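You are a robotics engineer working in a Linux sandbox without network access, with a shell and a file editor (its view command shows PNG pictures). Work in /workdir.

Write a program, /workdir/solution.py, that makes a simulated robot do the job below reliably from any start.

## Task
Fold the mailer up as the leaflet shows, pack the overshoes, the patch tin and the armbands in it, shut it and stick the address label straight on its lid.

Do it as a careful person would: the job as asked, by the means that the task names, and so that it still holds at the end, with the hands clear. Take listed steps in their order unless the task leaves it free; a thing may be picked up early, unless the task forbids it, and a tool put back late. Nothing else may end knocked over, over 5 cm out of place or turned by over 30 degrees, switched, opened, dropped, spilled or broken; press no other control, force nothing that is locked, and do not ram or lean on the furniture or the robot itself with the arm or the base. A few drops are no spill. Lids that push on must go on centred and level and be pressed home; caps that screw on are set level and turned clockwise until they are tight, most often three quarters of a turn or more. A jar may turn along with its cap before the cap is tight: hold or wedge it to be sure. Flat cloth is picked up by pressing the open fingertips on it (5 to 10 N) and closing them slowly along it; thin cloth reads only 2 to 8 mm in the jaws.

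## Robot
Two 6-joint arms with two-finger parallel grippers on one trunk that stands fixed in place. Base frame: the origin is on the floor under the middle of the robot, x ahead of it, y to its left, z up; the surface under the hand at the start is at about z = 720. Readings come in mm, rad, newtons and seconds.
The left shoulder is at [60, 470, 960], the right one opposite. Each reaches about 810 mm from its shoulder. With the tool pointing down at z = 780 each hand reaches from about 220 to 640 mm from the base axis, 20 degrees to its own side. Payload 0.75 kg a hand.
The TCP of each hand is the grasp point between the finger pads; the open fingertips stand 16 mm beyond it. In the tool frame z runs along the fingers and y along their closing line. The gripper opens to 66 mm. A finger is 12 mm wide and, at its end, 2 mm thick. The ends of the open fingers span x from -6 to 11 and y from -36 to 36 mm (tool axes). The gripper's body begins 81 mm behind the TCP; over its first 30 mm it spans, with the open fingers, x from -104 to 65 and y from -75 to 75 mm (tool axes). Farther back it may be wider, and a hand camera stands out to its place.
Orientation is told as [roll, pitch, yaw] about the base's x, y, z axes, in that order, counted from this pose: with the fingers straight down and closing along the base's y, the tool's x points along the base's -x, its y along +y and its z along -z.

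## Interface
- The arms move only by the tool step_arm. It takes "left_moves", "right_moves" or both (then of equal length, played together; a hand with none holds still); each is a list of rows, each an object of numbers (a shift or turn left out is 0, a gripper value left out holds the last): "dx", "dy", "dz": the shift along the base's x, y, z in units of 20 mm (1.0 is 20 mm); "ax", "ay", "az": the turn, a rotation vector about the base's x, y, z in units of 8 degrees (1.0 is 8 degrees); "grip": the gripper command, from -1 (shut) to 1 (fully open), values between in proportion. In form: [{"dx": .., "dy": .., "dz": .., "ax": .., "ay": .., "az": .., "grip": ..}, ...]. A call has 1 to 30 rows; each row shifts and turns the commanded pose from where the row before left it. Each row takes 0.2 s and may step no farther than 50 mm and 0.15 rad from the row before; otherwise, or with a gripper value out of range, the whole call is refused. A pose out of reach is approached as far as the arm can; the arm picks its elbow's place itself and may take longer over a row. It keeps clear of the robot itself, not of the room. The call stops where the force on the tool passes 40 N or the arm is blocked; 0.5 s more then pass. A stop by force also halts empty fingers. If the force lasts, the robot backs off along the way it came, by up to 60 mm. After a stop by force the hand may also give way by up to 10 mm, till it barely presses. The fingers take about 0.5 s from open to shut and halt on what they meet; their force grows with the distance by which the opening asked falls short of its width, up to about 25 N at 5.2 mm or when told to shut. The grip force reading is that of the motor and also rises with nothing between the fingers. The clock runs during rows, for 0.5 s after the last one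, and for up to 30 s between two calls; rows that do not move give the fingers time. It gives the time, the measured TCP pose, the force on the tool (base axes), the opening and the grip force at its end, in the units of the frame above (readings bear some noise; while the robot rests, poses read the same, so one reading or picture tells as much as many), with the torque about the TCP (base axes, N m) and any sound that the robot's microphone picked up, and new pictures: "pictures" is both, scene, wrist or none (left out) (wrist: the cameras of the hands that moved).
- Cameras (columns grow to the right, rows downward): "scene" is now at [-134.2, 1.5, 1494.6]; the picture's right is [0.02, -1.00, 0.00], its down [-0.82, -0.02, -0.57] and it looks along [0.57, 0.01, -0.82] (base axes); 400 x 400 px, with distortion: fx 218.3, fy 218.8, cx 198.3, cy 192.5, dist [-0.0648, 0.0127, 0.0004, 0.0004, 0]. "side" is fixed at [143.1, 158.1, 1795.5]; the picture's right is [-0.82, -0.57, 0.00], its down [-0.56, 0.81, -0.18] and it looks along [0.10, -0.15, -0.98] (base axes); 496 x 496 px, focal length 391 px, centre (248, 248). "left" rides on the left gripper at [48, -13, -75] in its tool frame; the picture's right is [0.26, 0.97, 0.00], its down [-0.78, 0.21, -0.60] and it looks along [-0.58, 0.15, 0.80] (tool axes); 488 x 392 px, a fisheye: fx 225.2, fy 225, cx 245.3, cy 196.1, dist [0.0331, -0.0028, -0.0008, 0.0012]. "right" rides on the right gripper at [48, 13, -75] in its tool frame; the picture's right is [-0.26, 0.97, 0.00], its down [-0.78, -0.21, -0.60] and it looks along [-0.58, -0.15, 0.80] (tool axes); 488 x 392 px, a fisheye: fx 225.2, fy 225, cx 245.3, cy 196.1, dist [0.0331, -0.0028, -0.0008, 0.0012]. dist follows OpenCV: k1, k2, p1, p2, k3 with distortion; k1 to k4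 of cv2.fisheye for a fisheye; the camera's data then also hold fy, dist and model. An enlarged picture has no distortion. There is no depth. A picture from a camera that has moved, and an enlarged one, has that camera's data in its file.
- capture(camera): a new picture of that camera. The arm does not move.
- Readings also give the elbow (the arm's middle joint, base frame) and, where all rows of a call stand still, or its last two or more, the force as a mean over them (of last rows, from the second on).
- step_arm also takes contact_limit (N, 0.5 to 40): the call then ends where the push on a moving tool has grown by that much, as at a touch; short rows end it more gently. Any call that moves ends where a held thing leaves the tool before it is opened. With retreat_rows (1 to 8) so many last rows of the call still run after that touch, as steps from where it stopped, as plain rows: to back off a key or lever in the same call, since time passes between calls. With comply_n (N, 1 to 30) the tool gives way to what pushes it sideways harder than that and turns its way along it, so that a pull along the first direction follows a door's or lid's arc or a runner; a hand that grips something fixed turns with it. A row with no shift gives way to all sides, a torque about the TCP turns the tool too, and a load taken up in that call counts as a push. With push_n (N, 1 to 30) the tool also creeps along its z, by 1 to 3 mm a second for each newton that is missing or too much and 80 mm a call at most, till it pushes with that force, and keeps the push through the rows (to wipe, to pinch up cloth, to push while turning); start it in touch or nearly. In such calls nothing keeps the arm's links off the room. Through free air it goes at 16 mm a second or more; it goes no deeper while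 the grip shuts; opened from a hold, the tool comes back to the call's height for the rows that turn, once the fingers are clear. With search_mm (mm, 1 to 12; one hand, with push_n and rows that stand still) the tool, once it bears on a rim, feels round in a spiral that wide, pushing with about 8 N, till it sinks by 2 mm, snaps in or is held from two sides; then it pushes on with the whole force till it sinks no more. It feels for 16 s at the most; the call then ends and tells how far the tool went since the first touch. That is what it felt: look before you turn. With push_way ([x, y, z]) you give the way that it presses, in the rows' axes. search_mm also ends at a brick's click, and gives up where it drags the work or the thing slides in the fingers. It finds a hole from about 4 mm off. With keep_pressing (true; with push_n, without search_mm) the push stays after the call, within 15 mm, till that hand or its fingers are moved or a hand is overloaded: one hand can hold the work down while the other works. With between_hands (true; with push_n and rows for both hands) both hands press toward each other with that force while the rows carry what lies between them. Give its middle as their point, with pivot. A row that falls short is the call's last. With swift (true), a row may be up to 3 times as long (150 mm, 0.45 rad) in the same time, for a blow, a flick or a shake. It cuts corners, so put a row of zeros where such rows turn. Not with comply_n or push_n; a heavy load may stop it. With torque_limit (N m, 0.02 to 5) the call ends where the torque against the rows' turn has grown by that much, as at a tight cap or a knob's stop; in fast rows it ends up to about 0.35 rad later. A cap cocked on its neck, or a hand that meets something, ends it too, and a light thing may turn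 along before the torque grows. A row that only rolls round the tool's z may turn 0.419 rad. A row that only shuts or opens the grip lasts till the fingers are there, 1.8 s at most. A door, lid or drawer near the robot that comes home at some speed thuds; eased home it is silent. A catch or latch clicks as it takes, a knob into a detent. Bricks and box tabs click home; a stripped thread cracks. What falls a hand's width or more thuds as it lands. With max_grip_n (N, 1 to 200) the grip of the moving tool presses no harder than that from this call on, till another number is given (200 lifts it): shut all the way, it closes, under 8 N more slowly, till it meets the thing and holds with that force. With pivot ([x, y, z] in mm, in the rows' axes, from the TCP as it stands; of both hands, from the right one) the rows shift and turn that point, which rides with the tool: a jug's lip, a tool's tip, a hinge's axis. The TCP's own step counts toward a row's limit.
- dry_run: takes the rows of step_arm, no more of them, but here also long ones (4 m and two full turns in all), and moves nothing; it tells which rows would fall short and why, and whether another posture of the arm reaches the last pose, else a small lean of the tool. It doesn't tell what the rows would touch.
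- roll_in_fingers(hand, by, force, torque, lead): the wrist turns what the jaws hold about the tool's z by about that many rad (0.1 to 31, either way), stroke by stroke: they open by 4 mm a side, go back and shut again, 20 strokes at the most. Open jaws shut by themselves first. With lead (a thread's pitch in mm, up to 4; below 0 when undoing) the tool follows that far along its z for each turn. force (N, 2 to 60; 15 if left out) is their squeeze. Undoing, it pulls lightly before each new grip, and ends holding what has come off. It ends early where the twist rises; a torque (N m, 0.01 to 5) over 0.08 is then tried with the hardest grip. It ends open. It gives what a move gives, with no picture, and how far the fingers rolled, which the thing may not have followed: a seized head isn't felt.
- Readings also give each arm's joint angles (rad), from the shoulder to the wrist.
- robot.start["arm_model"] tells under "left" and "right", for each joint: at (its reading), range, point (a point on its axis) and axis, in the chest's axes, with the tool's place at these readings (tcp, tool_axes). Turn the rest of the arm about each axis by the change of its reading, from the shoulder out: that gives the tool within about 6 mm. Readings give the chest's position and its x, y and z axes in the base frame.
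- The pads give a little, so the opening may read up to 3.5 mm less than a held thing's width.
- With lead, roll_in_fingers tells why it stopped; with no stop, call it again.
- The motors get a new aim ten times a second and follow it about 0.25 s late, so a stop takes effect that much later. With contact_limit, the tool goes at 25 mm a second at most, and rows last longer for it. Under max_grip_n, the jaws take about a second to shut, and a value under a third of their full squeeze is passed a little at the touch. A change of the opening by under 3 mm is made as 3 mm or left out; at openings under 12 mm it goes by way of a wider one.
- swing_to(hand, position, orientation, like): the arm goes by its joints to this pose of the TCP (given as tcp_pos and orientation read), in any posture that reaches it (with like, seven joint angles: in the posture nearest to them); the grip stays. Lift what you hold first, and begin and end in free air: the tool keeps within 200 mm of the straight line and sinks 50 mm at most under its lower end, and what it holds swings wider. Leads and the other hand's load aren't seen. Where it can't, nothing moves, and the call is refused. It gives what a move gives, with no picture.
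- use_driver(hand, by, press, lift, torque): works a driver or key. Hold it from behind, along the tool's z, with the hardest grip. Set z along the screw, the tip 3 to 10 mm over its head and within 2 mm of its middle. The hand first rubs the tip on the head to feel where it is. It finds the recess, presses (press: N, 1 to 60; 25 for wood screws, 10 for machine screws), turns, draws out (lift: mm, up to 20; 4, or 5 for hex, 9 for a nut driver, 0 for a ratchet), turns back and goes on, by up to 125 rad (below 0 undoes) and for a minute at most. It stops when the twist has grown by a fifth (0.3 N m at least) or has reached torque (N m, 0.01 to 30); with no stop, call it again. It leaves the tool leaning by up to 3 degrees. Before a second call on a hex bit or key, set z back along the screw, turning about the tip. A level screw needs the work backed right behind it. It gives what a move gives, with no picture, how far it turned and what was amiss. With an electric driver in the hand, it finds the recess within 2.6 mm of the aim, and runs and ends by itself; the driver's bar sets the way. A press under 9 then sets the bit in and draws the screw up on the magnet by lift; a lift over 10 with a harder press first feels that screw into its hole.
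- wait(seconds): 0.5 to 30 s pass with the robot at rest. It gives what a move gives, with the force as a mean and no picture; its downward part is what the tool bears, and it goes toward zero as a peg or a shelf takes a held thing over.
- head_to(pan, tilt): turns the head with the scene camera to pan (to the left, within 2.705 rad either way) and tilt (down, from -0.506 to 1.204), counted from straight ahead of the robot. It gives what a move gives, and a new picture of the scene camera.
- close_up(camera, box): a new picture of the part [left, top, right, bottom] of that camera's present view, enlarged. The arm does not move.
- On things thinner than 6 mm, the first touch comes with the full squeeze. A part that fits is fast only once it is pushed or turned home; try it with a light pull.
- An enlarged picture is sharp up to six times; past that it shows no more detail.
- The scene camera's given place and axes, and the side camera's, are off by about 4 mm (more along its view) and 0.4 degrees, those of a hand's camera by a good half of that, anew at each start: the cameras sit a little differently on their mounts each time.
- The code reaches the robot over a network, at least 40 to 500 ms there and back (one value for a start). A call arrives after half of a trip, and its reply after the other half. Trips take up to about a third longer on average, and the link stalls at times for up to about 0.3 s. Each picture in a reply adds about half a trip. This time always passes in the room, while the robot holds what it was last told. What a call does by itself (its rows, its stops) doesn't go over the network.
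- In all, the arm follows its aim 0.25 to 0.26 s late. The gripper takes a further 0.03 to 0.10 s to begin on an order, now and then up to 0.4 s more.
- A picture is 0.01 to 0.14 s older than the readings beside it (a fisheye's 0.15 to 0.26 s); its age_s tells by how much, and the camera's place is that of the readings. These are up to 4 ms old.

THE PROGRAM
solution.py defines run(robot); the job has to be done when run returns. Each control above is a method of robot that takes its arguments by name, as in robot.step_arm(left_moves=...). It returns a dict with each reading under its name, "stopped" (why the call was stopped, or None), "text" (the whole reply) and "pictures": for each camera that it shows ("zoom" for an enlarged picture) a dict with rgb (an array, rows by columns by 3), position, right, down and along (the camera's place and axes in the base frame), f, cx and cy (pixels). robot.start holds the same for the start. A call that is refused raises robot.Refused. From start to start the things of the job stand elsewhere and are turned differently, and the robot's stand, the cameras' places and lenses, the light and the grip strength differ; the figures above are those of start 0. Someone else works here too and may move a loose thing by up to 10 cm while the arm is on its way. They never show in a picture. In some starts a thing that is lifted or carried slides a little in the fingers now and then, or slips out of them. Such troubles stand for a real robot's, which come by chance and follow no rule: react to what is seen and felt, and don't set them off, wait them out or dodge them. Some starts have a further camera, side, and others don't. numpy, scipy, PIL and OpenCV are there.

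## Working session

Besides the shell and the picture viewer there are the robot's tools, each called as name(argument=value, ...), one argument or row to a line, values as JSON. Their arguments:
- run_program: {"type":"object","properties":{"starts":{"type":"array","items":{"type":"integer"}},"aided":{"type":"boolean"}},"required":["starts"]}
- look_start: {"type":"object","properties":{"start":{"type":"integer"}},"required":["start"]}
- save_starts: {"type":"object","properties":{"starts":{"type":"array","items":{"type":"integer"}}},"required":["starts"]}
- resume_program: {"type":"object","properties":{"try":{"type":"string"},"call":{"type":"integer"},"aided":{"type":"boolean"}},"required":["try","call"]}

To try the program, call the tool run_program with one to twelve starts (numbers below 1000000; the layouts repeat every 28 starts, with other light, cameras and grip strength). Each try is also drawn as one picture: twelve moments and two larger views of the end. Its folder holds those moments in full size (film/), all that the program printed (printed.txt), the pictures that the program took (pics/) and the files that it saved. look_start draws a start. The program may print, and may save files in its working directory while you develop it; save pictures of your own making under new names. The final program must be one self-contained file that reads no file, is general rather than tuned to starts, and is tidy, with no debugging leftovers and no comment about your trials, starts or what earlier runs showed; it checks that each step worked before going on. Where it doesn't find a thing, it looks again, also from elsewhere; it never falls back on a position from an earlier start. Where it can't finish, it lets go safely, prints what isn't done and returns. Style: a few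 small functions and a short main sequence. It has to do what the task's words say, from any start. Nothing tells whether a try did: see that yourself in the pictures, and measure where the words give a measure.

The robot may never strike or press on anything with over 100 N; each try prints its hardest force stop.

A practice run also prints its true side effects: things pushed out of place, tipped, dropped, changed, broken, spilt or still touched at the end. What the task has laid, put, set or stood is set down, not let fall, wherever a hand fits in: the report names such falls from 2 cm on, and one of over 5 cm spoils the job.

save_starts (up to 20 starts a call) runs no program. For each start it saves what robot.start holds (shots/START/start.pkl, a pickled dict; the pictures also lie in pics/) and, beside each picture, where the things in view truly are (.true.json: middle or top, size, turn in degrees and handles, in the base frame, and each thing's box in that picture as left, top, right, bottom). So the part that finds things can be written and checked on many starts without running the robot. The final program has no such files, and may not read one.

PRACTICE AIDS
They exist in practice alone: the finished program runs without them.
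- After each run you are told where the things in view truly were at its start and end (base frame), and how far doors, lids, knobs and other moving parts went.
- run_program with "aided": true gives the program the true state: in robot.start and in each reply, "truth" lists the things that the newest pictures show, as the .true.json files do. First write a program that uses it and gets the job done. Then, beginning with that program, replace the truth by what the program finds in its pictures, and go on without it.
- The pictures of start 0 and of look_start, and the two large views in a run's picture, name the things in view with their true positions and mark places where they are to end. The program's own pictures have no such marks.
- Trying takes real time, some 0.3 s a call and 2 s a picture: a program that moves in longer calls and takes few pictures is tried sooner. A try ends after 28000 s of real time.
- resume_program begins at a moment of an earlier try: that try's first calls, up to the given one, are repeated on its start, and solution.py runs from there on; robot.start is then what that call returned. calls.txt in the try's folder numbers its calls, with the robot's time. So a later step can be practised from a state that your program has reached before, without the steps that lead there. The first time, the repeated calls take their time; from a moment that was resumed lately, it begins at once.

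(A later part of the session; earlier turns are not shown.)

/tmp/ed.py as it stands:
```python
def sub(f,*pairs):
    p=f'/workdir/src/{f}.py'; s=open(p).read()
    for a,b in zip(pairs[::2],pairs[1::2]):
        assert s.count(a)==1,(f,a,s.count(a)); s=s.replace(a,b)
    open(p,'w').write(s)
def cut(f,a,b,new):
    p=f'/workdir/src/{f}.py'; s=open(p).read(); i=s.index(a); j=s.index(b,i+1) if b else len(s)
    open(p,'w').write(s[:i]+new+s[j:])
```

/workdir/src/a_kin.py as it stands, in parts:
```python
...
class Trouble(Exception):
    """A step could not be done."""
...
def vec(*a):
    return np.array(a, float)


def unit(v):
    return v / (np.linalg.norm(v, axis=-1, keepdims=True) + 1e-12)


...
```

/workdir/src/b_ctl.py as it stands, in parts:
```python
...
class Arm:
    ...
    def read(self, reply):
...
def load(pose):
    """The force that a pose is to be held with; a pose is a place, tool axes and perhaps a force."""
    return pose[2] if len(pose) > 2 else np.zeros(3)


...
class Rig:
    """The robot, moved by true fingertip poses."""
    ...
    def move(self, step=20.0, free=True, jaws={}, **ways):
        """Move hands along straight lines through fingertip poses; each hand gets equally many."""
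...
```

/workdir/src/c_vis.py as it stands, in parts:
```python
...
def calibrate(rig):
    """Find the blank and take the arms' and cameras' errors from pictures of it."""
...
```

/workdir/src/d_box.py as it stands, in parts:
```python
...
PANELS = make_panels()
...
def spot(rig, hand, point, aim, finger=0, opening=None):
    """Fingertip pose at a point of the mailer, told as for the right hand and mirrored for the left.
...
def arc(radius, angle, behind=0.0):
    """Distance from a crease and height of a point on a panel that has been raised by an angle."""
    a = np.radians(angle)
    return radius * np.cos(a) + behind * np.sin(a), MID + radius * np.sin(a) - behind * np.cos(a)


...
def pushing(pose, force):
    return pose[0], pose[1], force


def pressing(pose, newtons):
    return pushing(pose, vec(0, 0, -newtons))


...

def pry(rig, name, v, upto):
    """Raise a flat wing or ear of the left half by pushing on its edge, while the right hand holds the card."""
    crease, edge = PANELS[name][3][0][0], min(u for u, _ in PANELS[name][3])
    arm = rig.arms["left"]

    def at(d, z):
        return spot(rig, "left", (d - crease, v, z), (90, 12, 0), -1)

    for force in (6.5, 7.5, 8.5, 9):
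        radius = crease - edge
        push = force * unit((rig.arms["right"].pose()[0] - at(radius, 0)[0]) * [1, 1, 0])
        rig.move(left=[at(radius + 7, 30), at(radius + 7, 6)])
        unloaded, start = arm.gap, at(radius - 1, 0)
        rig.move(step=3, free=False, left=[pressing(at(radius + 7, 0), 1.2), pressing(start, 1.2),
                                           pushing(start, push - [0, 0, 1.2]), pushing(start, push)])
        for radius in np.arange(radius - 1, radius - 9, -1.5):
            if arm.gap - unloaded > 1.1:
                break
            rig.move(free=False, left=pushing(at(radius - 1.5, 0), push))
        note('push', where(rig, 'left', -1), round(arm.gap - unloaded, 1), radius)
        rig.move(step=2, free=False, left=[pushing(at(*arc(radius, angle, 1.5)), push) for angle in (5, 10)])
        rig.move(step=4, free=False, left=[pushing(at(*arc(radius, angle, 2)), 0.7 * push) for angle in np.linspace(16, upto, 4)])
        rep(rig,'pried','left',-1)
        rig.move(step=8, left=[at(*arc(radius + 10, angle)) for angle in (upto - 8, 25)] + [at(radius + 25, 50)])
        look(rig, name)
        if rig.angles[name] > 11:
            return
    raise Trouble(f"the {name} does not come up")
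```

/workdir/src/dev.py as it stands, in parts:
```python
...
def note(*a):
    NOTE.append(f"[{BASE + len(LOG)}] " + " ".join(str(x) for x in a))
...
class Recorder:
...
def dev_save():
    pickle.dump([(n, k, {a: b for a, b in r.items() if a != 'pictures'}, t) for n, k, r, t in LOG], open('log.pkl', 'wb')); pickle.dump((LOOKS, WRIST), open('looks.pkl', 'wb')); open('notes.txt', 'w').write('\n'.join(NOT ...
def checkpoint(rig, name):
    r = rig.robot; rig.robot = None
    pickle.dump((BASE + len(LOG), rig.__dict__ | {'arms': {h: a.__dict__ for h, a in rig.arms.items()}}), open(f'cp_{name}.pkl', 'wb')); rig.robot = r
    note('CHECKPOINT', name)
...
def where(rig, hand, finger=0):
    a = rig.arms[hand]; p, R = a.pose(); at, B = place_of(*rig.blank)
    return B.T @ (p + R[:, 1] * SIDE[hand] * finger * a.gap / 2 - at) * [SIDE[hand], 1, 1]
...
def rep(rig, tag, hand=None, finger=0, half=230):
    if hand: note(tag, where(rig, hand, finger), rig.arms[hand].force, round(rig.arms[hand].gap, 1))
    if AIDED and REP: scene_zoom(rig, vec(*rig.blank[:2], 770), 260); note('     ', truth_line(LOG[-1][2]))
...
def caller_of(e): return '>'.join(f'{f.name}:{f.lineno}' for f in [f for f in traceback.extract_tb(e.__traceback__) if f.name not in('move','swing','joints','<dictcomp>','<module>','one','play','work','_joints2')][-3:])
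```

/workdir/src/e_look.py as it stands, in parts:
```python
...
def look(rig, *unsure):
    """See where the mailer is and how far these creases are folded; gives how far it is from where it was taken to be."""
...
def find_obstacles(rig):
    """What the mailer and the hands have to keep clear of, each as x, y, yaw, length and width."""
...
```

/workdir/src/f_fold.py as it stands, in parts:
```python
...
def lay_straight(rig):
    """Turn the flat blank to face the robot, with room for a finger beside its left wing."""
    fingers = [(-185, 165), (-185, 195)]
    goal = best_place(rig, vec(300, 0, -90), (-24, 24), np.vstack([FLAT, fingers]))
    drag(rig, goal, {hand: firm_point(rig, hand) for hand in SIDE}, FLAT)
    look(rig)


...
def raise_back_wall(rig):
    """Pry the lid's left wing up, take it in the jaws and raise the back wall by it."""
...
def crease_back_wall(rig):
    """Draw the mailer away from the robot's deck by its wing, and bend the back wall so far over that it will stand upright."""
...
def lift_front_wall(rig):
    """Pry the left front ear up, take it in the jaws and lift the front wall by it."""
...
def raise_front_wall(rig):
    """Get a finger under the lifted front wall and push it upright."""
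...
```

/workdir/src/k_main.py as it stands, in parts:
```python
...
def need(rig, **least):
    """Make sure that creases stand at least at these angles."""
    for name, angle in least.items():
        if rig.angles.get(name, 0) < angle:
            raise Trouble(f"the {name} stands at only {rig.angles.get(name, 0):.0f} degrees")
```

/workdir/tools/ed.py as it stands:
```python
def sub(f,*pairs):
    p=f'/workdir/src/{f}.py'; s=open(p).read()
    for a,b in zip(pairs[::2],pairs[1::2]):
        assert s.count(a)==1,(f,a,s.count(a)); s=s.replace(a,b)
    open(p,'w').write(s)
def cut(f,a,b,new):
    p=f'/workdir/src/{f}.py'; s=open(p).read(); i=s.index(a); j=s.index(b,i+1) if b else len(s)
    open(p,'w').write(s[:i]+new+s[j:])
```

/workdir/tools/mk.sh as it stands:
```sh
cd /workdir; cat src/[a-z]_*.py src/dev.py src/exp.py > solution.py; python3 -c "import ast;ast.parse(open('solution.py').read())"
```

resume_program(
  try="091_start17",
  call=64,
  aided=true,
)

```text
start 17: the program ran to its end; ended at 190 s after 66 calls; force stops 0; side effects: mailer lid is still touched; picture: runs/092_start17/film.png
truly, at the start (base frame, mm): mailer middle [283.0, 107.0, 721.0], turned -68.0 degrees; overshoes middle [519.0, 462.0, 737.0], turned -37.0 degrees; mailer inside top [287.0, 108.0, 723.0], turned -68.0 degrees; patch tin middle [431.0, 510.0, 737.0], turned -121.0 degrees; armbands middle [369.0, 560.0, 737.0], turned -116.0 degrees; address label middle [376.0, -264.0, 795.0], turned -73.0 degrees; mailer right outer wall middle [330.0, -9.0, 721.0], turned to -0.0 degrees (shut 90.0, open 0.0); mailer right front ear middle [248.0, -30.0, 721.0], turned to -0.0 degrees (shut 90.0, open 0.0); mailer right wall top middle [343.0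, -42.0, 721.0], turned to 0.0 degrees (shut 90.0, open 0.0); mailer front wall middle [204.0, 75.0, 721.0], turned to 0.0 degrees (shut 90.0, open 0.0); mailer right back ear middle [404.0, 33.0, 721.0], turned to 0.0 degrees (shut 90.0, open 0.0); mailer right inner wall middle [356.0, -73.0, 721.0], turned to 0.0 degrees (shut 90.0, open 0.0); mailer back wall middle [363.0, 139.0, 721.0], turned to -0.0 degrees (shut 90.0, open 0.0); small order board middle [446.0, 507.0, 724.0], turned -121.0 degrees; mailer right lid wing middle [480.0, 72.0, 721.0], turned to 0.0 degrees (shut 90.0, open 0.0); mailer left front ear middle [163.0, 181.0, 721.0], turned to -0.0 degrees (shut 90.0, open 0.0)
truly, at the end (base frame, mm): mailer middle [295.0, 45.0, 722.0], turned -87.0 degrees; overshoes middle [519.0, 462.0, 737.0], turned -37.0 degrees; mailer inside top [299.0, 45.0, 723.0], turned -87.0 degrees; patch tin middle [431.0, 510.0, 737.0], turned -121.0 degrees; armbands middle [369.0, 560.0, 737.0], turned -116.0 degrees; address label middle [376.0, -264.0, 795.0], turned -73.0 degrees; mailer lid middle [464.0, 53.0, 721.0], turned to 0.0 degrees (shut 90.0, open 0.0); mailer right lid wing middle [469.0, -52.0, 722.0], turned to 0.3 degrees (shut 90.0, open 0.0); mailer left lid wing middle [460.0, 158.0, 722.0], turned to 1.1 degrees (shut 90.0, open 0.0); mailer tuck flap middle [544.0, 56.0, 721.0], turned to 0.1 degrees (shut 90.0, open 0.0); mailer back wall middle [381.0, 49.0, 721.0], turned to -0.0 degrees (shut 90.0, open 0.0); mailer left back ear middle [374.0, 163.0, 722.0], turned to 0.2 degrees (shut 90.0, open 0.0); mailer right back ear middle [384.0, -65.0, 722.0], turned to 0.4 degrees (shut 90.0, open 0.0); mailer left outer wall middle [289.0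, 170.0, 722.0], turned to 0.1 degrees (shut 90.0, open 0.0); mailer left wall top middle [288.0, 205.0, 722.0], turned to 0.0 degrees (shut 90.0, open 0.0); mailer left inner wall middle [286.0, 239.0, 722.0], turned to 0.0 degrees (shut 90.0, open 0.0)
truly, parts that move: mailer right outer wall turns from 90 (shut) to 0 (open) degrees: -0 at the start, -0.1 to -0 on the way, 0 at the end; mailer right front ear turns from 90 (shut) to 0 (open) degrees: -0 at the start, -0 to -0 on the way, 0 at the end; mailer right wall top turns from 90 (shut) to 0 (open) degrees: 0 at the start, 0 to 0.9 on the way, 0.9 at the end; mailer front wall turns from 90 (shut) to 0 (open) degrees: 0 at the start, 0 to 0 on the way, 0 at the end; mailer right back ear turns from 90 (shut) to 0 (open) degrees: 0 at the start, 0 to 0.4 on the way, 0.4 at the end; mailer right inner wall turns from 90 (shut) to 0 (open) degrees: 0 at the start, 0 to 0 on the way, 0 at the end; mailer back wall turns from 90 (shut) to 0 (open) degrees: -0 at the start, -0 to -0 on the way, -0 at the end; mailer right lid wing turns from 90 (shut) to 0 (open) degrees: 0 at the start, 0 to 0.3 on the way, 0.3 at the end
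```

```bash
cd /workdir && grep gap runs/$(ls runs|tail -1)/notes.txt | sed 's/  */ /g' | cut -c1-170
```

```text
[76] 0 [133.6 181.9 0.1] gap 0.7 wing 0.3 q [32.84, 44.75, 85.17, 14.27, 43.32, 23.19] slack [-0.2 -1.1 0.7 0.9 0.3 -0.1]
[78] 1 [133.7 179.7 -0. ] gap 0.7 wing 0.3 q [32.85, 44.64, 85.46, 14.67, 43.43, 22.84] slack [-0.2 -1.1 0.5 0.4 0.8 0.6]
[80] 2 [133.3 179.1 0.9] gap 0.9 wing 1.3 q [32.88, 44.55, 85.41, 14.79, 43.69, 22.89] slack [-0.2 -1.2 -0.6 0.3 0.6 0.6]
[82] 3 [133.2 179.3 1.6] gap 1.1 wing 1.9 q [32.89, 44.5, 85.33, 14.76, 43.8, 22.95] slack [-0.2 -1.2 -0.5 0.3 0.6 0.6]
[84] 4 [133. 179.3 2.1] gap 1.1 wing 2.5 q [32.88, 44.51, 85.18, 14.8, 44.07, 22.84] slack [-0.2 -1.4 -0.3 0.2 0.5 0.7]
[86] 5 [133.5 176.5 2.9] gap 0.6 wing 1.8 q [33.0, 44.09, 85.88, 14.82, 43.86, 23.09] slack [-0.3 -1. 0.1 0.2 0.8 0.5]
[88] 6 [133. 174.9 4.3] gap 0.9 wing 3.8 q [33.15, 44.05, 85.6, 14.63, 44.58, 23.87] slack [-0.5 -1.1 -0.8 0.3 0.2 -0.2]
[90] 7 [131.4 178.7 5. ] gap 0.9 wing 4.7 q [33.1, 44.03, 85.46, 14.68, 43.85, 23.4] slack [-0.8 -1.2 -0.6 0.3 0.5 -0.1]
[92] 8 [131.3 178.6 6. ] gap 0.7 wing 5.7 q [33.1, 43.92, 85.48, 14.67, 43.97, 23.31] slack [-0.8 -1.2 -0.7 0.2 1. 0.5]
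[94] 10 [131.1 178.7 7.2] gap 0.7 wing 7.2 q [33.06, 43.76, 85.51, 14.79, 44.05, 23.21] slack [-0.7 -1.2 -0.7 0.1 1.1 0.7]
[96] 12 [124.6 175.1 10.6] gap 0.0 wing 0.5 q [33.88, 43.53, 85.18, 14.62, 44.58, 23.79] slack [-1.1 -1.2 -0.4 -0.3 0.8 0.2]
[98] 14 [123.7 175.5 13.8] gap 0.0 wing 0.5 q [33.86, 43.23, 85.01, 14.72, 44.95, 24.08] slack [-1.4 -1.1 -0.3 -0. 0.7 0. ]
[100] 17 [122.6 174.3 15. ] gap 0.0 wing 0.5 q [34.05, 43.05, 85.1, 14.67, 45.01, 24.32] slack [-1.2 -1.2 -0.5 -0. 1. -0. ]
[105] 0 [131.3 177.6 -0.1] gap 0.4 wing 0.1 q [33.13, 44.69, 85.39, 14.82, 43.56, 23.17] slack [-0.8 -1.1 0.5 0.3 0.1 -0.1]
[107] 1 [131.6 177.3 0.9] gap 0.7 wing 1.1 q [33.12, 44.55, 85.39, 14.85, 43.79, 23.18] slack [-0.8 -1.1 -0.6 0.3 0.4 0.3]
[109] 2 [131.4 177.1 1.4] gap 0.7 wing 1.8 q [33.08, 44.52, 85.36, 15.05, 43.92, 23.04] slack [-0.8 -1.1 -0.5 0. 0.4 0.5]
[111] 3 [131.3 177.5 3.5] gap 0.7 wing 4.1 q [33.15, 44.44, 84.98, 14.62, 44.59, 23.4] slack [-0.8 -1.2 -0.2 -0.1 -0.2 0.1]
[113] 4 [131.3 177.7 3.4] gap 0.6 wing 3.8 q [33.14, 44.45, 84.99, 14.58, 44.5, 23.52] slack [-0.8 -1.3 1. 0.4 -0.5 -0.1]
[115] 5 [131.2 177.8 3.7] gap 0.4 wing 4.0 q [33.16, 44.37, 85.09, 14.52, 44.36, 23.55] slack [-0.8 -1.3 0.9 0.5 -0.2 -0.3]
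[117] 6 [131.3 177.6 4.3] gap 0.6 wing 4.4 q [33.15, 44.26, 85.16, 14.64, 44.46, 23.07] slack [-0.8 -1.3 0.8 0.3 0.1 0.2]
[119] 7 [131.5 176.2 4.5] gap 0.6 wing 4.3 q [33.07, 44.2, 85.26, 15.07, 44.7, 23.0] slack [-0.7 -1.4 0.7 -0.1 0.2 0.7]
[121] 8 [128.8 174.4 6.8] gap 0.0 wing 1.1 q [33.52, 43.91, 85.31, 14.65, 44.77, 23.92] slack [-1.2 -1.2 0.6 -0.2 -0.3 -0.1]
[123] 10 [127.4 174.2 9.7] gap 0.0 wing 1.1 q [33.61, 43.53, 85.39, 14.82, 44.88, 23.74] slack [-1.2 -1. -0. 0. 0.3 -0.3]
[125] 12 [125.4 177. 13.4] gap 0.0 wing 1.1 q [33.59, 43.4, 84.76, 14.76, 45.27, 23.84] slack [-1.2 -1.1 -0. -0.5 0.1 0.2]
[127] 14 [127.1 176.2 14.1] gap 0.0 wing 1.1 q [33.6, 43.16, 85.07, 14.32, 45.32, 24.27] slack [-1.2 -1. 0.7 -0.1 0.3 -0.2]
[129] 17 [122.8 174.6 17.1] gap 0.0 wing 1.1 q [33.89, 42.94, 84.8, 14.95, 45.71, 24.01] slack [-1. -1.1 -0.2 -0.3 0.3 0.3]
```

```bash
cd /workdir && cat > /tmp/e.py <<'E'
exec(open('/workdir/tools/ed.py').read())
cut('d_box','def pry(',None,'''def pry(rig, name, v, upto):
    """Raise a flat wing or ear of the left half by pushing on its edge, while the right hand holds the card and pushes back."""
    crease, edge = PANELS[name][3][0][0], min(u for u, _ in PANELS[name][3])
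    arm, held = rig.arms["left"], rig.arms["right"].goal

    def at(d, z):
        return spot(rig, "left", (d - crease, v, z), (90, 12, 0), -1)

    def squeeze(step, *way):
        rig.move(step, False, left=[pushing(pose, share * push) for pose, share in way],
                 right=[pushing(held, load(held) - 0.6 * share * push) for _, share in way])

    for _ in range(5):
        radius = crease - edge
        push = 11 * unit((held[0] - at(radius, 0)[0]) * [1, 1, 0])
        rig.move(left=[at(radius + 7, 30), at(radius + 7, 6)])
        unloaded, start = arm.gap, at(radius - 1, 0)
        rig.move(step=3, free=False, left=[pressing(at(radius + 7, 0), 1.2), pressing(start, 1.2), pushing(start, 0.3 * push - [0, 0, 1.2])])
        for share in (1, 1.15, 1.3, 1.45):
            squeeze(3, (start, share))
            if arm.gap - unloaded > 1.8:
                break
        note('push', where(rig, 'left', -1), round(arm.gap - unloaded, 1), share)
        squeeze(2, *[(at(*arc(radius - 1, angle, 1.5)), share) for angle in (5, 10, 15)])
        note('15', where(rig, 'left', -1), round(arm.gap - unloaded, 1))
        squeeze(4, *[(at(*arc(radius - 1, angle, 2)), part * share) for angle, part in zip(np.linspace(22, upto, 4), (0.8, 0.65, 0.5, 0.4))])
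        rep(rig,'pried','left',-1)
        squeeze(8, *[(at(*arc(radius + 10, angle)), 0) for angle in (upto - 8, 25)], (at(radius + 25, 50), 0))
        look(rig, name)
        if rig.angles[name] > 14:
            return
    raise Trouble(f"the {name} does not come up")
''')
sub('f_fold','vec(300, 0, -90), (-24, 24)','vec(300, 0, -90), (-8, 24)')
E
python3 /tmp/e.py; cat > src/exp.py <<'E'
def run(robot):
    robot=Recorder(robot)
    try:
        rig=Rig(robot); rig.angles={}
        rig.blank=calibrate(rig); find_obstacles(rig); checkpoint(rig,'cal')
        lay_straight(rig); checkpoint(rig,'straight')
        raise_back_wall(rig); crease_back_wall(rig); need(rig,back=68); checkpoint(rig,'back')
        lift_front_wall(rig); raise_front_wall(rig); need(rig,front=30); checkpoint(rig,'front')
        print('DONE')
    except Exception as e: print(caller_of(e), repr(e)[:150]); note(traceback.format_exc())
    finally: dev_save()
E
sh tools/mk.sh; cat > tools/g.sh <<'E'
# usage: g.sh RUN REGEX : matching notes of all starts of a run, one line per start
cd /workdir; for d in runs/$1_start*; do echo "== ${d#*_}: $(tail -1 $d/printed.txt | cut -c1-120)"; sh tools/last.sh 'CLEAR|Trace|File|^  ' ${d#runs/} 2>/dev/null | grep -E "$2" | cut -c1-${3:-150}; done
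E
```

```text
(no output)
```

run_program(
  starts=[10,12,15,17],
  aided=true,
)

```text
start 10: the program ran to its end; ended at 350 s after 206 calls; force stops 0; side effects: none; picture: runs/093_start10/film.png
truly, at the start (base frame, mm): mailer middle [272.0, -42.0, 721.0], turned -80.0 degrees; overshoes middle [510.0, 415.0, 737.0], turned 54.0 degrees; mailer inside top [276.0, -41.0, 723.0], turned -80.0 degrees; patch tin middle [465.0, 326.0, 737.0], turned -30.0 degrees; armbands middle [417.0, 263.0, 737.0], turned -25.0 degrees; address label middle [370.0, -368.0, 795.0], turned -74.0 degrees; mailer right back ear middle [375.0, -139.0, 721.0], turned to 0.0 degrees (shut 90.0, open 0.0); mailer right lid wing middle [458.0, -116.0, 721.0], turned to 0.0 degrees (shut 90.0, open 0.0); small order board middle [468.0, 341.0, 724.0], turned -30.0 degrees; mailer back wall middle [357.0, -27.0, 721.0], turned to -0.0 degrees (shut 90.0, open 0.0); mailer right outer wall middle [294.0, -165.0, 721.0], turned to -0.0 degrees (shut 90.0, open 0.0); mailer lid middle [439.0, -12.0, 721.0], turned to -0.0 degrees (shut 90.0, open 0.0); mailer right wall top middle [300.0, -199.0, 721.0], turned to 0.0 degrees (shut 90.0, open 0.0); mailer right inner wall middle [306.0, -233.0, 721.0], turned to 0.0 degrees (shut 90.0, open 0.0); mailer tuck flap middle [518.0, 2.0, 721.0], turned to -0.0 degrees (shut 90.0, open 0.0); mailer left lid wing middle [421.0, 91.0, 721.0], turned to 0.0 degrees (shut 90.0, open 0.0)
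truly, at the end (base frame, mm): mailer middle [376.0, -56.0, 721.0], turned -94.0 degrees; overshoes middle [510.0, 415.0, 737.0], turned 54.0 degrees; mailer inside top [380.0, -56.0, 723.0], turned -94.0 degrees; patch tin middle [465.0, 326.0, 737.0], turned -30.0 degrees; armbands middle [417.0, 263.0, 737.0], turned -25.0 degrees; address label middle [370.0, -368.0, 795.0], turned -74.0 degrees; mailer left front ear middle [318.0, 59.0, 752.0], turned to 30.6 degrees (shut 90.0, open 0.0); mailer front wall middle [301.0, -51.0, 744.0], turned to 46.9 degrees (shut 90.0, open 0.0); mailer left outer wall middle [385.0, 69.0, 722.0], turned to 0.0 degrees (shut 90.0, open 0.0); mailer left lid wing middle [453.0, 44.0, 836.0], turned to 3.4 degrees (shut 90.0, open 0.0); mailer lid middle [447.0, -61.0, 836.0], turned to 0.8 degrees (shut 90.0, open 0.0); mailer left wall top middle [387.0, 104.0, 722.0], turned to 0.4 degrees (shut 90.0, open 0.0); mailer back wall middle [435.0, -60.0, 753.0], turned to 81.1 degrees (shut 90.0, open 0.0); mailer left back ear middle [446.0, 53.0, 751.0], turned to -8.1 degrees (shut 90.0, open 0.0); mailer right front ear middle [294.0, -164.0, 744.0], turned to 0.6 degrees (shut 90.0, open 0.0); mailer right lid wing middle [440.0, -165.0, 836.0], turned to 0.1 degrees (shut 90.0, open 0.0)
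truly, parts that move: mailer right back ear turns from 90 (shut) to 0 (open) degrees: 0 at the start, -8.1 to 0.1 on the way, -8.1 at the end; mailer right lid wing turns from 90 (shut) to 0 (open) degrees: 0 at the start, 0 to 0.1 on the way, 0.1 at the end; mailer back wall turns from 90 (shut) to 0 (open) degrees: -0 at the start, -0 to 145.1 on the way, 81.1 at the end; mailer right outer wall turns from 90 (shut) to 0 (open) degrees: -0 at the start, -0 to 2.4 on the way, 0 at the end; mailer lid turns from 90 (shut) to 0 (open) degrees: -0 at the start, -0.3 to 12.2 on the way, 0.8 at the end; mailer right wall top turns from 90 (shut) to 0 (open) degrees: 0 at the start, 0 to 0.1 on the way, 0.1 at the end; mailer right inner wall turns from 90 (shut) to 0 (open) degrees: 0 at the start, 0 to 0.1 on the way, 0 at the end; mailer tuck flap turns from 90 (shut) to 0 (open) degrees: -0 at the start, -0 to 0.2 on the way, 0.2 at the end
DONE

start 12: the program ran to its end; ended at 308 s after 185 calls; force stops 0; side effects: none; picture: runs/093_start12/film.png
truly, at the start (base frame, mm): mailer middle [267.0, 29.0, 721.0], turned -75.0 degrees; overshoes middle [443.0, 344.0, 737.0], turned -104.0 degrees; mailer inside top [271.0, 30.0, 723.0], turned -75.0 degrees; patch tin middle [451.0, 443.0, 737.0], turned 172.0 degrees; armbands middle [472.0, 519.0, 737.0], turned 177.0 degrees; address label middle [346.0, -250.0, 795.0], turned -82.0 degrees; mailer right back ear middle [378.0, -60.0, 721.0], turned to 0.0 degrees (shut 90.0, open 0.0); mailer back wall middle [350.0, 51.0, 721.0], turned to -0.0 degrees (shut 90.0, open 0.0); mailer right outer wall middle [300.0, -92.0, 721.0], turned to -0.0 degrees (shut 90.0, open 0.0);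 mailer right lid wing middle [458.0, -29.0, 721.0], turned to 0.0 degrees (shut 90.0, open 0.0); mailer right wall top middle [309.0, -126.0, 721.0], turned to 0.0 degrees (shut 90.0, open 0.0); mailer lid middle [431.0, 72.0, 721.0], turned to -0.0 degrees (shut 90.0, open 0.0); mailer right inner wall middle [318.0, -159.0, 721.0], turned to 0.0 degrees (shut 90.0, open 0.0); mailer right front ear middle [216.0, -103.0, 721.0], turned to -0.0 degrees (shut 90.0, open 0.0); small order board middle [454.0, 428.0, 724.0], turned 172.0 degrees; mailer front wall middle [185.0, 7.0, 721.0], turned to 0.0 degrees (shut 90.0, open 0.0)
truly, at the end (base frame, mm): mailer middle [374.0, 46.0, 721.0], turned -90.0 degrees; overshoes middle [443.0, 344.0, 737.0], turned -104.0 degrees; mailer inside top [378.0, 46.0, 723.0], turned -90.0 degrees; patch tin middle [451.0, 443.0, 737.0], turned 172.0 degrees; armbands middle [472.0, 519.0, 737.0], turned 177.0 degrees; address label middle [346.0, -251.0, 795.0], turned -82.0 degrees; mailer left front ear middle [308.0, 157.0, 751.0], turned to 30.3 degrees (shut 90.0, open 0.0); mailer front wall middle [298.0, 46.0, 744.0], turned to 45.8 degrees (shut 90.0, open 0.0); mailer left outer wall middle [375.0, 171.0, 722.0], turned to 0.1 degrees (shut 90.0, open 0.0); mailer left lid wing middle [444.0, 151.0, 836.0], turned to 2.6 degrees (shut 90.0, open 0.0); mailer lid middle [445.0, 46.0, 836.0], turned to 0.8 degrees (shut 90.0, open 0.0); mailer back wall middle [433.0, 46.0, 753.0], turned to 81.4 degrees (shut 90.0, open 0.0); mailer left wall top middle [375.0, 206.0, 722.0], turned to -0.0 degrees (shut 90.0, open 0.0); mailer left back ear middle [435.0, 160.0, 751.0], turned to -5.3 degrees (shut 90.0, open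 0.0); mailer right front ear middle [298.0, -67.0, 743.0], turned to -1.4 degrees (shut 90.0, open 0.0); mailer tuck flap middle [455.0, 46.0, 915.0], turned to 0.1 degrees (shut 90.0, open 0.0)
truly, parts that move: mailer right back ear turns from 90 (shut) to 0 (open) degrees: 0 at the start, -5.3 to 0.2 on the way, -5.3 at the end; mailer back wall turns from 90 (shut) to 0 (open) degrees: -0 at the start, -0 to 143.8 on the way, 81.4 at the end; mailer right outer wall turns from 90 (shut) to 0 (open) degrees: -0 at the start, -0 to 1.6 on the way, 0.3 at the end; mailer right lid wing turns from 90 (shut) to 0 (open) degrees: 0 at the start, 0 to 0.2 on the way, 0.1 at the end; mailer right wall top turns from 90 (shut) to 0 (open) degrees: 0 at the start, 0 to 1 on the way, 0.4 at the end; mailer lid turns from 90 (shut) to 0 (open) degrees: -0 at the start, -0.1 to 12.8 on the way, 0.8 at the end; mailer right inner wall turns from 90 (shut) to 0 (open) degrees: 0 at the start, -0.1 to 0 on the way, -0.1 at the end; mailer right front ear turns from 90 (shut) to 0 (open) degrees: -0 at the start, -1.8 to 0.7 on the way, -1.4 at the end
DONE

start 15: the program ran to its end; ended at 355 s after 192 calls; force stops 0; side effects: none; picture: runs/093_start15/film.png
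truly, at the start (base frame, mm): mailer middle [268.0, -32.0, 721.0], turned -112.0 degrees; overshoes middle [333.0, 418.0, 737.0], turned 141.0 degrees; mailer inside top [272.0, -33.0, 723.0], turned -112.0 degrees; patch tin middle [420.0, 368.0, 737.0], turned 57.0 degrees; armbands middle [480.0, 317.0, 737.0], turned 62.0 degrees; address label middle [322.0, -405.0, 795.0], turned -121.0 degrees; small order board middle [404.0, 372.0, 724.0], turned 57.0 degrees; mailer back wall middle [347.0, -63.0, 721.0], turned to -0.0 degrees (shut 90.0, open 0.0); mailer left back ear middle [388.0, 43.0, 721.0], turned to 0.0 degrees (shut 90.0, open 0.0); mailer lid middle [425.0, -94.0, 721.0], turned to -0.0 degrees (shut 90.0, open 0.0); mailer left lid wing middle [464.0, 4.0, 721.0], turned to 0.0 degrees (shut 90.0, open 0.0); mailer left outer wall middle [314.0, 85.0, 721.0], turned to -0.0 degrees (shut 90.0, open 0.0); mailer left wall top middle [327.0, 117.0, 721.0], turned to 0.0 degrees (shut 90.0, open 0.0); mailer right back ear middle [304.0, -168.0, 721.0], turned to 0.0 degrees (shut 90.0, open 0.0); mailer front wall middle [189.0, 0.0, 721.0], turned to 0.0 degrees (shut 90.0, open 0.0); mailer right lid wing middle [387.0, -192.0, 721.0], turned to 0.0 degrees (shut 90.0, open 0.0)
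truly, at the end (base frame, mm): mailer middle [369.0, -18.0, 721.0], turned -97.0 degrees; overshoes middle [333.0, 418.0, 737.0], turned 141.0 degrees; mailer inside top [373.0, -19.0, 723.0], turned -97.0 degrees; patch tin middle [420.0, 368.0, 737.0], turned 57.0 degrees; armbands middle [480.0, 317.0, 737.0], turned 62.0 degrees; address label middle [322.0, -405.0, 795.0], turned -121.0 degrees; mailer left front ear middle [317.0, 99.0, 752.0], turned to 30.8 degrees (shut 90.0, open 0.0); mailer front wall middle [294.0, -9.0, 745.0], turned to 47.7 degrees (shut 90.0, open 0.0); mailer left outer wall middle [383.0, 106.0, 722.0], turned to 0.0 degrees (shut 90.0, open 0.0); mailer left lid wing middle [451.0, 78.0, 836.0], turned to 3.0 degrees (shut 90.0, open 0.0); mailer lid middle [439.0, -27.0, 836.0], turned to 0.5 degrees (shut 90.0, open 0.0); mailer left wall top middle [387.0, 141.0, 722.0], turned to 0.3 degrees (shut 90.0, open 0.0); mailer back wall middle [427.0, -25.0, 753.0], turned to 81.1 degrees (shut 90.0, open 0.0); mailer left back ear middle [441.0, 88.0, 751.0], turned to -1.5 degrees (shut 90.0, open 0.0); mailer right front ear middle [281.0, -122.0, 744.0], turned to 0.2 degrees (shut 90.0, open 0.0); mailer left inner wall middle [391.0, 175.0, 722.0], turned to 0.1 degrees (shut 90.0, open 0.0)
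truly, parts that move: mailer back wall turns from 90 (shut) to 0 (open) degrees: -0 at the start, -0 to 143.2 on the way, 81.1 at the end; mailer left back ear turns from 90 (shut) to 0 (open) degrees: 0 at the start, -14.8 to 0.2 on the way, -1.5 at the end; mailer lid turns from 90 (shut) to 0 (open) degrees: -0 at the start, -0 to 14 on the way, 0.5 at the end; mailer left lid wing turns from 90 (shut) to 0 (open) degrees: 0 at the start, -18.7 to 49.4 on the way, 3 at the end; mailer left outer wall turns from 90 (shut) to 0 (open) degrees: -0 at the start, -0 to 1.6 on the way, 0 at the end; mailer left wall top turns from 90 (shut) to 0 (open) degrees: 0 at the start, 0 to 0.5 on the way, 0.3 at the end; mailer right back ear turns from 90 (shut) to 0 (open) degrees: 0 at the start, -1.5 to 0.6 on the way, -1.5 at the end; mailer front wall turns from 90 (shut) to 0 (open) degrees: 0 at the start, 0 to 86.7 on the way, 47.7 at the end
DONE

start 17: the program ran to its end; ended at 374 s after 198 calls; force stops 0; side effects: none; picture: runs/093_start17/film.png
truly, at the start (base frame, mm): mailer middle [283.0, 107.0, 721.0], turned -68.0 degrees; overshoes middle [519.0, 462.0, 737.0], turned -37.0 degrees; mailer inside top [287.0, 108.0, 723.0], turned -68.0 degrees; patch tin middle [431.0, 510.0, 737.0], turned -121.0 degrees; armbands middle [369.0, 560.0, 737.0], turned -116.0 degrees; address label middle [376.0, -264.0, 795.0], turned -73.0 degrees; mailer right outer wall middle [330.0, -9.0, 721.0], turned to -0.0 degrees (shut 90.0, open 0.0); mailer right front ear middle [248.0, -30.0, 721.0], turned to -0.0 degrees (shut 90.0, open 0.0); mailer right wall top middle [343.0, -42.0, 721.0], turned to 0.0 degrees (shut 90.0,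 open 0.0); mailer front wall middle [204.0, 75.0, 721.0], turned to 0.0 degrees (shut 90.0, open 0.0); mailer right back ear middle [404.0, 33.0, 721.0], turned to 0.0 degrees (shut 90.0, open 0.0); mailer right inner wall middle [356.0, -73.0, 721.0], turned to 0.0 degrees (shut 90.0, open 0.0); mailer back wall middle [363.0, 139.0, 721.0], turned to -0.0 degrees (shut 90.0, open 0.0); small order board middle [446.0, 507.0, 724.0], turned -121.0 degrees; mailer right lid wing middle [480.0, 72.0, 721.0], turned to 0.0 degrees (shut 90.0, open 0.0); mailer left front ear middle [163.0, 181.0, 721.0], turned to -0.0 degrees (shut 90.0, open 0.0)
truly, at the end (base frame, mm): mailer middle [379.0, 36.0, 721.0], turned -99.0 degrees; overshoes middle [519.0, 462.0, 737.0], turned -37.0 degrees; mailer inside top [383.0, 36.0, 723.0], turned -99.0 degrees; patch tin middle [431.0, 510.0, 737.0], turned -121.0 degrees; armbands middle [369.0, 560.0, 737.0], turned -116.0 degrees; address label middle [376.0, -264.0, 795.0], turned -73.0 degrees; mailer left front ear middle [329.0, 156.0, 751.0], turned to 30.0 degrees (shut 90.0, open 0.0); mailer front wall middle [303.0, 48.0, 743.0], turned to 42.8 degrees (shut 90.0, open 0.0); mailer left outer wall middle [399.0, 160.0, 722.0], turned to 0.0 degrees (shut 90.0, open 0.0); mailer left lid wing middle [466.0, 129.0, 836.0], turned to 2.3 degrees (shut 90.0, open 0.0); mailer lid middle [450.0, 25.0, 836.0], turned to 0.6 degrees (shut 90.0, open 0.0); mailer left wall top middle [404.0, 194.0, 722.0], turned to 0.0 degrees (shut 90.0, open 0.0); mailer back wall middle [437.0, 27.0, 753.0], turned to 80.7 degrees (shut 90.0, open 0.0); mailer left back ear middle [458.0, 139.0, 751.0], turned to -6.7 degrees (shut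 90.0, open 0.0); mailer right front ear middle [286.0, -64.0, 742.0], turned to 0.7 degrees (shut 90.0, open 0.0); mailer right lid wing middle [433.0, -79.0, 836.0], turned to 0.2 degrees (shut 90.0, open 0.0)
truly, parts that move: mailer right outer wall turns from 90 (shut) to 0 (open) degrees: -0 at the start, -0.1 to 1.4 on the way, 0 at the end; mailer right front ear turns from 90 (shut) to 0 (open) degrees: -0 at the start, -0 to 0.8 on the way, 0.7 at the end; mailer right wall top turns from 90 (shut) to 0 (open) degrees: 0 at the start, 0 to 0.7 on the way, 0.4 at the end; mailer front wall turns from 90 (shut) to 0 (open) degrees: 0 at the start, 0 to 78.9 on the way, 42.8 at the end; mailer right back ear turns from 90 (shut) to 0 (open) degrees: 0 at the start, -6.8 to 0.2 on the way, -6.7 at the end; mailer right inner wall turns from 90 (shut) to 0 (open) degrees: 0 at the start, -0.1 to 0 on the way, -0.1 at the end; mailer back wall turns from 90 (shut) to 0 (open) degrees: -0 at the start, -0.1 to 144.3 on the way, 80.7 at the end; mailer right lid wing turns from 90 (shut) to 0 (open) degrees: 0 at the start, 0 to 0.3 on the way, 0.2 at the end
DONE
```

```bash
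cd /workdir; sh tools/g.sh 093 'route|push|\] 15|pried|SEE lay_s|SEE crease|SEE raise_f' 130
```

```text
== start10: DONE
[57] route [292. 4. -96.] [31, 29, 27, 25, 23, 22, 21, 21] | @288,-9,722,-91
[64] SEE lay_straight [285. -6. -91.] moved [-7. -10. 5.] err [-0. -0. -0.] doubt 41
[75] push [134.3 181.5 1.4] 2.1 1
[76] 15 [133.7 181.2 11.1] 1.4
[77] pried [124.3 180.5 33.4] [-1.4 8.4 -6.2] 60.5 | Lliwi=39 | Lliwi=14
[86] push [129.1 179.2 1.3] 1.6 1.45
[87] 15 [111.4 171. 16.2] 0.6
[88] pried [110.7 170.9 34. ] [-5.1 3.9 -8.5] 60.2 | Lliwi=58 | Lliwi=26
[148] SEE crease_back_wall [380. -32. -89.] moved [-5. 0. -5.] err [1. 1. 0.] doubt 82 back:86/ left wing:2/3.6
[159] push [137.1 -78.7 0.9] 1.9 1
[160] 15 [136.1 -78.5 10.8] 1.2
[161] pried [122.5 -79.5 35.6] [-0.3 5.3 -8.6] 60.2 | Lfrea=49 | Lfrea=20
[170] push [129.7 -83.6 2.1] 0.4 1.45
[171] 15 [120.3 -84. 18. ] 0.0
[172] pried [120. -83.2 36.5] [-1.2 4. -9.7] 59.8 | Lfrea=55 bawa=83 @380,-34,721,-89 | Lfrea=25 @379,-36,722,-89
[206] SEE raise_front_wall [374. -52. -94.] moved [1. -10. -6.] err [-0. 0. 0.] doubt 40 front:48/46.9 back:82/81.1
== start12: DONE
[57] route [300. 60. -90.] [18, 31, 42, 37, 36, 32, 28, 24] | @294,58,722,-86
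[64] SEE lay_straight [295. 55. -87.] moved [-5. -5. 3.] err [-0. 0. -0.] doubt 41
[76] push [133.7 179.5 -0.6] 2.2 1.15
[77] 15 [132.3 179.3 12.2] 1.7
[78] pried [120.4 178.5 35.6] [-0.8 5.1 -6.9] 60.7 | Lliwi=42 | Lliwi=16
[138] SEE crease_back_wall [382. 51. -91.] moved [-3. -1. -1.] err [1. -1. 0.] doubt 54 back:85/ left wing:2/2.8
[149] push [137.6 -79.1 -0.4] 2.2 1
[150] 15 [136.4 -79.4 11.3] 2.0
[151] pried [117.9 -80.3 37.8] [-1.7 2.4 -9.8] 60.1 | Lfrea=55 | Lfrea=24
[185] SEE raise_front_wall [375. 42. -91.] moved [-3. -0. 0.] err [0. -1. -0.] doubt 29 front:46/45.8 back:82/81.4
== start15: DONE
[57] route [292. -68. -84.] [40, 35, 30, 27, 25, 24, 23, 24] | @282,-61,722,-89
[63] SEE lay_straight [285. -64. -89.] moved [-7. 4. -5.] err [0. -1. -1.] doubt 35
[74] push [134.4 181.2 -0.4] 2.5 1
[75] 15 [134.4 181.7 5.2] 2.2
[76] pried [126.8 180.7 28.6] [-13.8 22.2 2.1] 61.4 | Lliwi=32 | Lliwi=11
[82] push [130.4 180.2 -0.1] 2.0 1
[83] 15 [121.6 174.2 12.8] 0.7
[84] pried [115.8 174. 35.2] [-19.8 20.6 1.6] 60.4 | Lliwi=49 @281,-63,722,-89 | Lliwi=22
[145] SEE crease_back_wall [380. -2. -93.] moved [-5. -2. -3.] err [1. -1. -0.] doubt 40 back:85/ left wing:3/3.1
[156] push [138. -79.5 0.1] 2.2 1
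[157] 15 [136.9 -79.6 10.2] 2.4
[158] pried [123.2 -81.8 36. ] [-2.1 3.7 -10.5] 60.2 | Lfrea=48 | Lfrea=20
[192] SEE raise_front_wall [372. -21. -97.] moved [-2. -9. -4.] err [-0. -1. -0.] doubt 24 front:49/47.7 back:82/81.1
== start17: DONE
[57] route [292. 40. -90.] [42, 38, 35, 32, 30, 29, 28, 26] | @291,44,721,-86
[64] SEE lay_straight [290. 45. -86.] moved [-2. 5. 4.] err [-1. 0. 0.] doubt 37
[78] push [132.8 179. 0.3] 2.0 1.45
[79] 15 [130. 178.3 9. ] 2.0
[80] pried [112.7 174.8 34.8] [-1. 1.4 -8.6] 60.1 | Lliwi=9 @289,37,722,-85 | 
[89] push [130.6 179.4 1.4] 2.2 1.45
[90] 15 [125.8 179.3 16.1] 1.5
[91] pried [115.9 173.6 32.7] [-2.4 2.7 -9.9] 60.3 | Lliwi=50 | Lliwi=22 @288,34,722,-85
[151] SEE crease_back_wall [380. 68. -91.] moved [-5. 0. -1.] err [-1. 0. -0.] doubt 65 back:85/ left wing:1/2.4
[162] push [137.4 -75.7 0.3] 1.9 1
[163] 15 [135.1 -75.9 14. ] 1.8
[164] pried [119. -78.5 39.1] [-0.5 1.5 -9.5] 59.8 | Lfrea=18 @379,66,722,-91 | 
[198] SEE raise_front_wall [378. 37. -99.] moved [4. -16. -9.] err [-1. 0. 0.] doubt 40 front:44/42.8 back:81/80.7
```

```bash
cd /workdir; cat > tools/seestat.py <<'E'
import pickle,glob,sys,collections,numpy as np
D=collections.defaultdict(list); O=collections.defaultdict(list)
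for r in sys.argv[1:]:
  for f in sorted(glob.glob(f'/workdir/runs/{r}_start*/looks.pkl')):
    L=pickle.load(open(f,'rb'))[0]
    for l in L:
        w=l['where'].split('<')[-1].split(':')[0]
        for n in l['unsure']: D[w,n].append(f"{l['angles'][n]:.0f}/{l['true'].get(n,np.nan):.0f}")
        O[w].append((l['doubt'],*(np.abs(l['off']) if len(l['off']) else (0,0,0)),np.linalg.norm((l['blank']-l['last'])[:2]),abs((l['blank']-l['last'])[2])))
for k,v in D.items(): print(*k,' '.join(v).replace('/nan',''))
for k,v in O.items(): print(k,len(v),'max doubt,err xyz,moved,turned',np.max(v,0).round().astype(int))
E
python3 tools/seestat.py 091 090; for s in 11 13 14 16; do echo; sh tools/last.sh 'CLEAR|Trace|File|^  ' 091_start$s | grep -E 'TEXT|AGAIN|rolled|clicks|lies|label off|over \[|done|pinched.,|peeled' | cut -c1-110 | tr '\n' ';'; done
```

```text
pry left wing 0/0 1/1 15/15 -0/0 -1/0 0/1 20/21 -1/0 -1/0 -1/0 7/8 11/11 21/21 11/11 20/21 -0/0 -1/0 -1/0 -1/0 -0/0 12/13 -0/0 -0/0 -0/0 -0/0
crease_back_wall back 85 85 84 86
crease_back_wall left wing 2/3 2/2 2/2 2/3
pry left front ear 15/20 19/23 2/5 19/22 20/22
lift_front_wall front 19/19 19/19 12/12 14/14
lift_front_wall left front ear 30/30 28/30 30/30 29/30
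raise_front_wall front 49/48 48/47 44/43 49/48
fold_ear right back ear 90/89 88/87 90/88 89/89
fold_ear left back ear 89/89 91/91 89/88 72/72
fold_ear left front ear 98/96 97/96 95/94 99/95
roll_side left outer 49 49 49 48
roll_side left top 16 20 16 20
fold_ear right front ear 97/95 94/96 98/96 96/94
roll_side right outer 49 49 48 48
roll_side right top 24 27 22 23
crease_flap flap 68/69 68/68 67/68 69/70 68/69
fold_wing left wing 89 90 92 93 90
fold_wing right wing 92 90 92 94 90
shut_lid lid 99 93 93 93 119
approach 75 max doubt,err xyz,moved,turned [144   2   2   1  10   1]
lay_straight 8 max doubt,err xyz,moved,turned [42  1  1  1  9  5]
raise_back_wall 16 max doubt,err xyz,moved,turned [80  2  1  1  8  1]
pry 30 max doubt,err xyz,moved,turned [112   1   1   1   2   0]
crease_back_wall 4 max doubt,err xyz,moved,turned [80  1  1  1  4  3]
lift_front_wall 12 max doubt,err xyz,moved,turned [73  1  2  1  1  1]
raise_front_wall 4 max doubt,err xyz,moved,turned [56  1  1  1 16 10]
fold_back_ear 8 max doubt,err xyz,moved,turned [132   1   1   1   1   0]
fold_ear 16 max doubt,err xyz,moved,turned [91  2  1  1  1  1]
fold_sides 4 max doubt,err xyz,moved,turned [84  1  1  1  3  1]
roll_side 16 max doubt,err xyz,moved,turned [67  2  2  1  7  2]
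second_side 8 max doubt,err xyz,moved,turned [79  2  2  1  7  3]
pack 15 max doubt,err xyz,moved,turned [20  2  2  1 10  1]
look 5 max doubt,err xyz,moved,turned [19  2  2  0  2  0]
close_mailer 15 max doubt,err xyz,moved,turned [26  2  2  0  3  1]
crease_flap 5 max doubt,err xyz,moved,turned [35  2  1  1  3  1]
fold_wing 10 max doubt,err xyz,moved,turned [19  2  2  1  3  1]
shut_lid 5 max doubt,err xyz,moved,turned [35  2  2  1 12  2]
take_label 5 max doubt,err xyz,moved,turned [36  1  2  1  1  0]
lay_label 5 max doubt,err xyz,moved,turned [156   1   2   1   0   0]
rub_label 20 max doubt,err xyz,moved,turned [120   2   2   1   4   0]

[303] TEXT ['stopped in row 2 (left hand): the held thing left the tool; the commanded p'];[306] TEXT ['stopped in row 2 (left hand): the held thing left the tool; the commanded p'];[307] TEXT ['stopped in row 1 (left hand): the held thing left the tool; the commanded p'];[313] TEXT ['heard: click, click'];[313] rolled [87.4 -10.6 10.3] [-9.8 17.2 3.9] 9.0 | Linwa=99 Lwato=81;[319] clicks 2 2 | bawa=88 frwa=87;[380] TEXT ['stopped in row 2 (right hand): the held thing left the tool; the commanded '];[383] TEXT ['stopped in row 2 (right hand): the held thing left the tool; the commanded '];[386] TEXT ['stopped in row 2 (right hand): the held thing left the tool; the commanded '];[387] TEXT ['heard: click, click'];[393] clicks 4 4 | ;[430] lies [28.8 3. ] 89.8503710069272 | ;[459] lies [28.9 6.1] 89.97471055434154 | ;[491] lies [-33.6 -1.5] 90.12920749322362 | ;[595] ('pinched', array([17.9, -33.2, 4.1])) [([412.0, -311.0, 802.0], -61.0, 0, [794.0, 809.0])] ;[597] peeled [([412.0, -320.0, 877.0], -64.0, 26, [861.0, 892.0])] ;[602] label off [2. 3.6 -2.9];[603] over [([399.0, -12.0, 819.0], -92.0, 24, [804.0, 834.0])] ;[617] label off [2.9 -1.1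 -0.7];[633] label off [2.9 -1.1 -0.7];[649] label off [2.7 -1.1 -0.9];[666] label off [2.7 -1. -0.8];[667] done [([399.0, -14.0, 784.0], -91.0, 3, [782.0, 786.0])] ;
[302] TEXT ['heard: click, click'];[302] rolled [84.8 -9.5 10.6] [-10.1 17.3 4.9] 9.0 | Linwa=101 Lwato=80;[307] clicks 2 2 | Linwa=99 bawa=88 frwa=88 @378,-5,721,-104;[371] TEXT ['heard: click, click'];[376] clicks 4 4 | Rinwa=98;[411] lies [27.5 3.9] 94.11300237627395 | ;[441] lies [30.8 3.5] 89.86953063327128 | ;[474] lies [-26. 3.6] 89.89956830928979 | ;[578] ('pinched', array([17.8, -33.5, 3. ])) [([381.0, -319.0, 801.0], -59.0, 0, [794.0, 809.0])] ;[580] peeled [([384.0, -327.0, 876.0], -62.0, 26, [860.0, 891.0])] ;[588] label off [2.8 3.4 -2.7];[589] over [([389.0, -14.0, 819.0], -94.0, 25, [804.0, 834.0])] ;[603] label off [2.3 1. -1.1];[619] label off [2.3 0.4 -1. ];[635] label off [2.4 0.5 -1. ];[652] label off [2.4 0.5 -1.4];[653] done [([390.0, -14.0, 784.0], -93.0, 3, [782.0, 786.0])] ;
[299] TEXT ['stopped in row 2 (left hand): the held thing left the tool; the commanded p'];[302] TEXT ['stopped in row 2 (left hand): the held thing left the tool; the commanded p'];[305] TEXT ['heard: click, click'];[311] clicks 2 2 | ;[373] TEXT ['stopped in row 2 (right hand): the held thing left the tool; the commanded '];[376] TEXT ['stopped in row 2 (right hand): the held thing left the tool; the commanded '];[384] TEXT ['heard: click, click'];[384] rolled [87.2 -12.6 7.9] [-14.5 -23.8 3.5] 9.0 | Rinwa=99 Rwato=81 @395,73,722,-91;[390] clicks 4 4 | ;[429] lies [28.5 4.1] 85.85880002236497 | ;[458] lies [29.6 9.7] 89.96379670673505 | ;[488] lies [-31. 3.4] 92.06084534462417 | ;[592] ('pinched', array([19.2, -32.9, 0.9])) [([339.0, -333.0, 799.0], -117.0, 0, [791.0, 807.0])] ;[594] peeled [([334.0, -338.0, 879.0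], -121.0, 25, [864.0, 893.0])] ;[602] label off [2.3 2.4 -4.9];[603] over [([391.0, -15.0, 818.0], -95.0, 24, [804.0, 833.0])] ;[605] label off [-1.4 4.7 -2.7];[606] over [([394.0, -11.0, 819.0], -93.0, 23, [805.0, 833.0])] ;[620] label off [1.9 -0.8 -0.5];[636] label off [1.9 -0.9 -0.5];[652] label off [1.8 -0.8 -0.6];[669] label off [1.5 -0.3 -0.5];[670] done [([391.0, -11.0, 784.0], -92.0, 3, [782.0, 786.0])] ;
[288] TEXT ['stopped in row 2 (left hand): the held thing left the tool; the commanded p'];[293] TEXT ['stopped in row 2 (left hand): the held thing left the tool; the commanded p'];[294] TEXT ['stopped in row 1 (left hand): the held thing left the tool; the commanded p'];[299] TEXT ['heard: click, click'];[300] rolled [88.3 -9.5 9. ] [-12.2 23.1 5.3] 9.5 | Linwa=97 Lwato=83;[306] clicks 2 2 | bawa=88 @375,-46,721,-97;[368] TEXT ['stopped in row 2 (right hand): the held thing left the tool; the commanded '];[378] TEXT ['heard: click, click'];[378] rolled [87.1 -10.8 8.5] [-11.5 -21.2 4.7] 9.2 | Rinwa=99 Rwato=81;[384] clicks 4 4 | ;[421] lies [30.9 3.2] 85.9832988592056 | ;[450] lies [32.7 8.2] 89.57763262606711 | ;[480] lies [-29.1 3.4] 89.92426852819912 | ;[559] TEXT ['stopped in row 2 (right hand): the held thing left the tool; the commanded '];[587] ('pinched', array([19.1, -34.2, 4.4])) [([359.0, -359.0, 800.0], -84.0, 0, [792.0, 809.0])] ;[589] peeled [([357.0, -367.0, 874.0], -87.0, 25, [859.0, 889.0])] ;[593] label off [-0.9 2. -3.9];[594] over [([384.0, -13.0, 817.0], -90.0, 25, [802.0, 832.0])] ;[608] label off [2.9 0.4 -0.7];[624] label off [2.9 0.1 -1.2];[640] label off [3.1 -0.5 -1. ];[657] label off [2.9 -0.3 -1. ];[658] done [([386.0, -18.0, 784.0], -88.0, 3, [782.0, 786.0])] ;
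```

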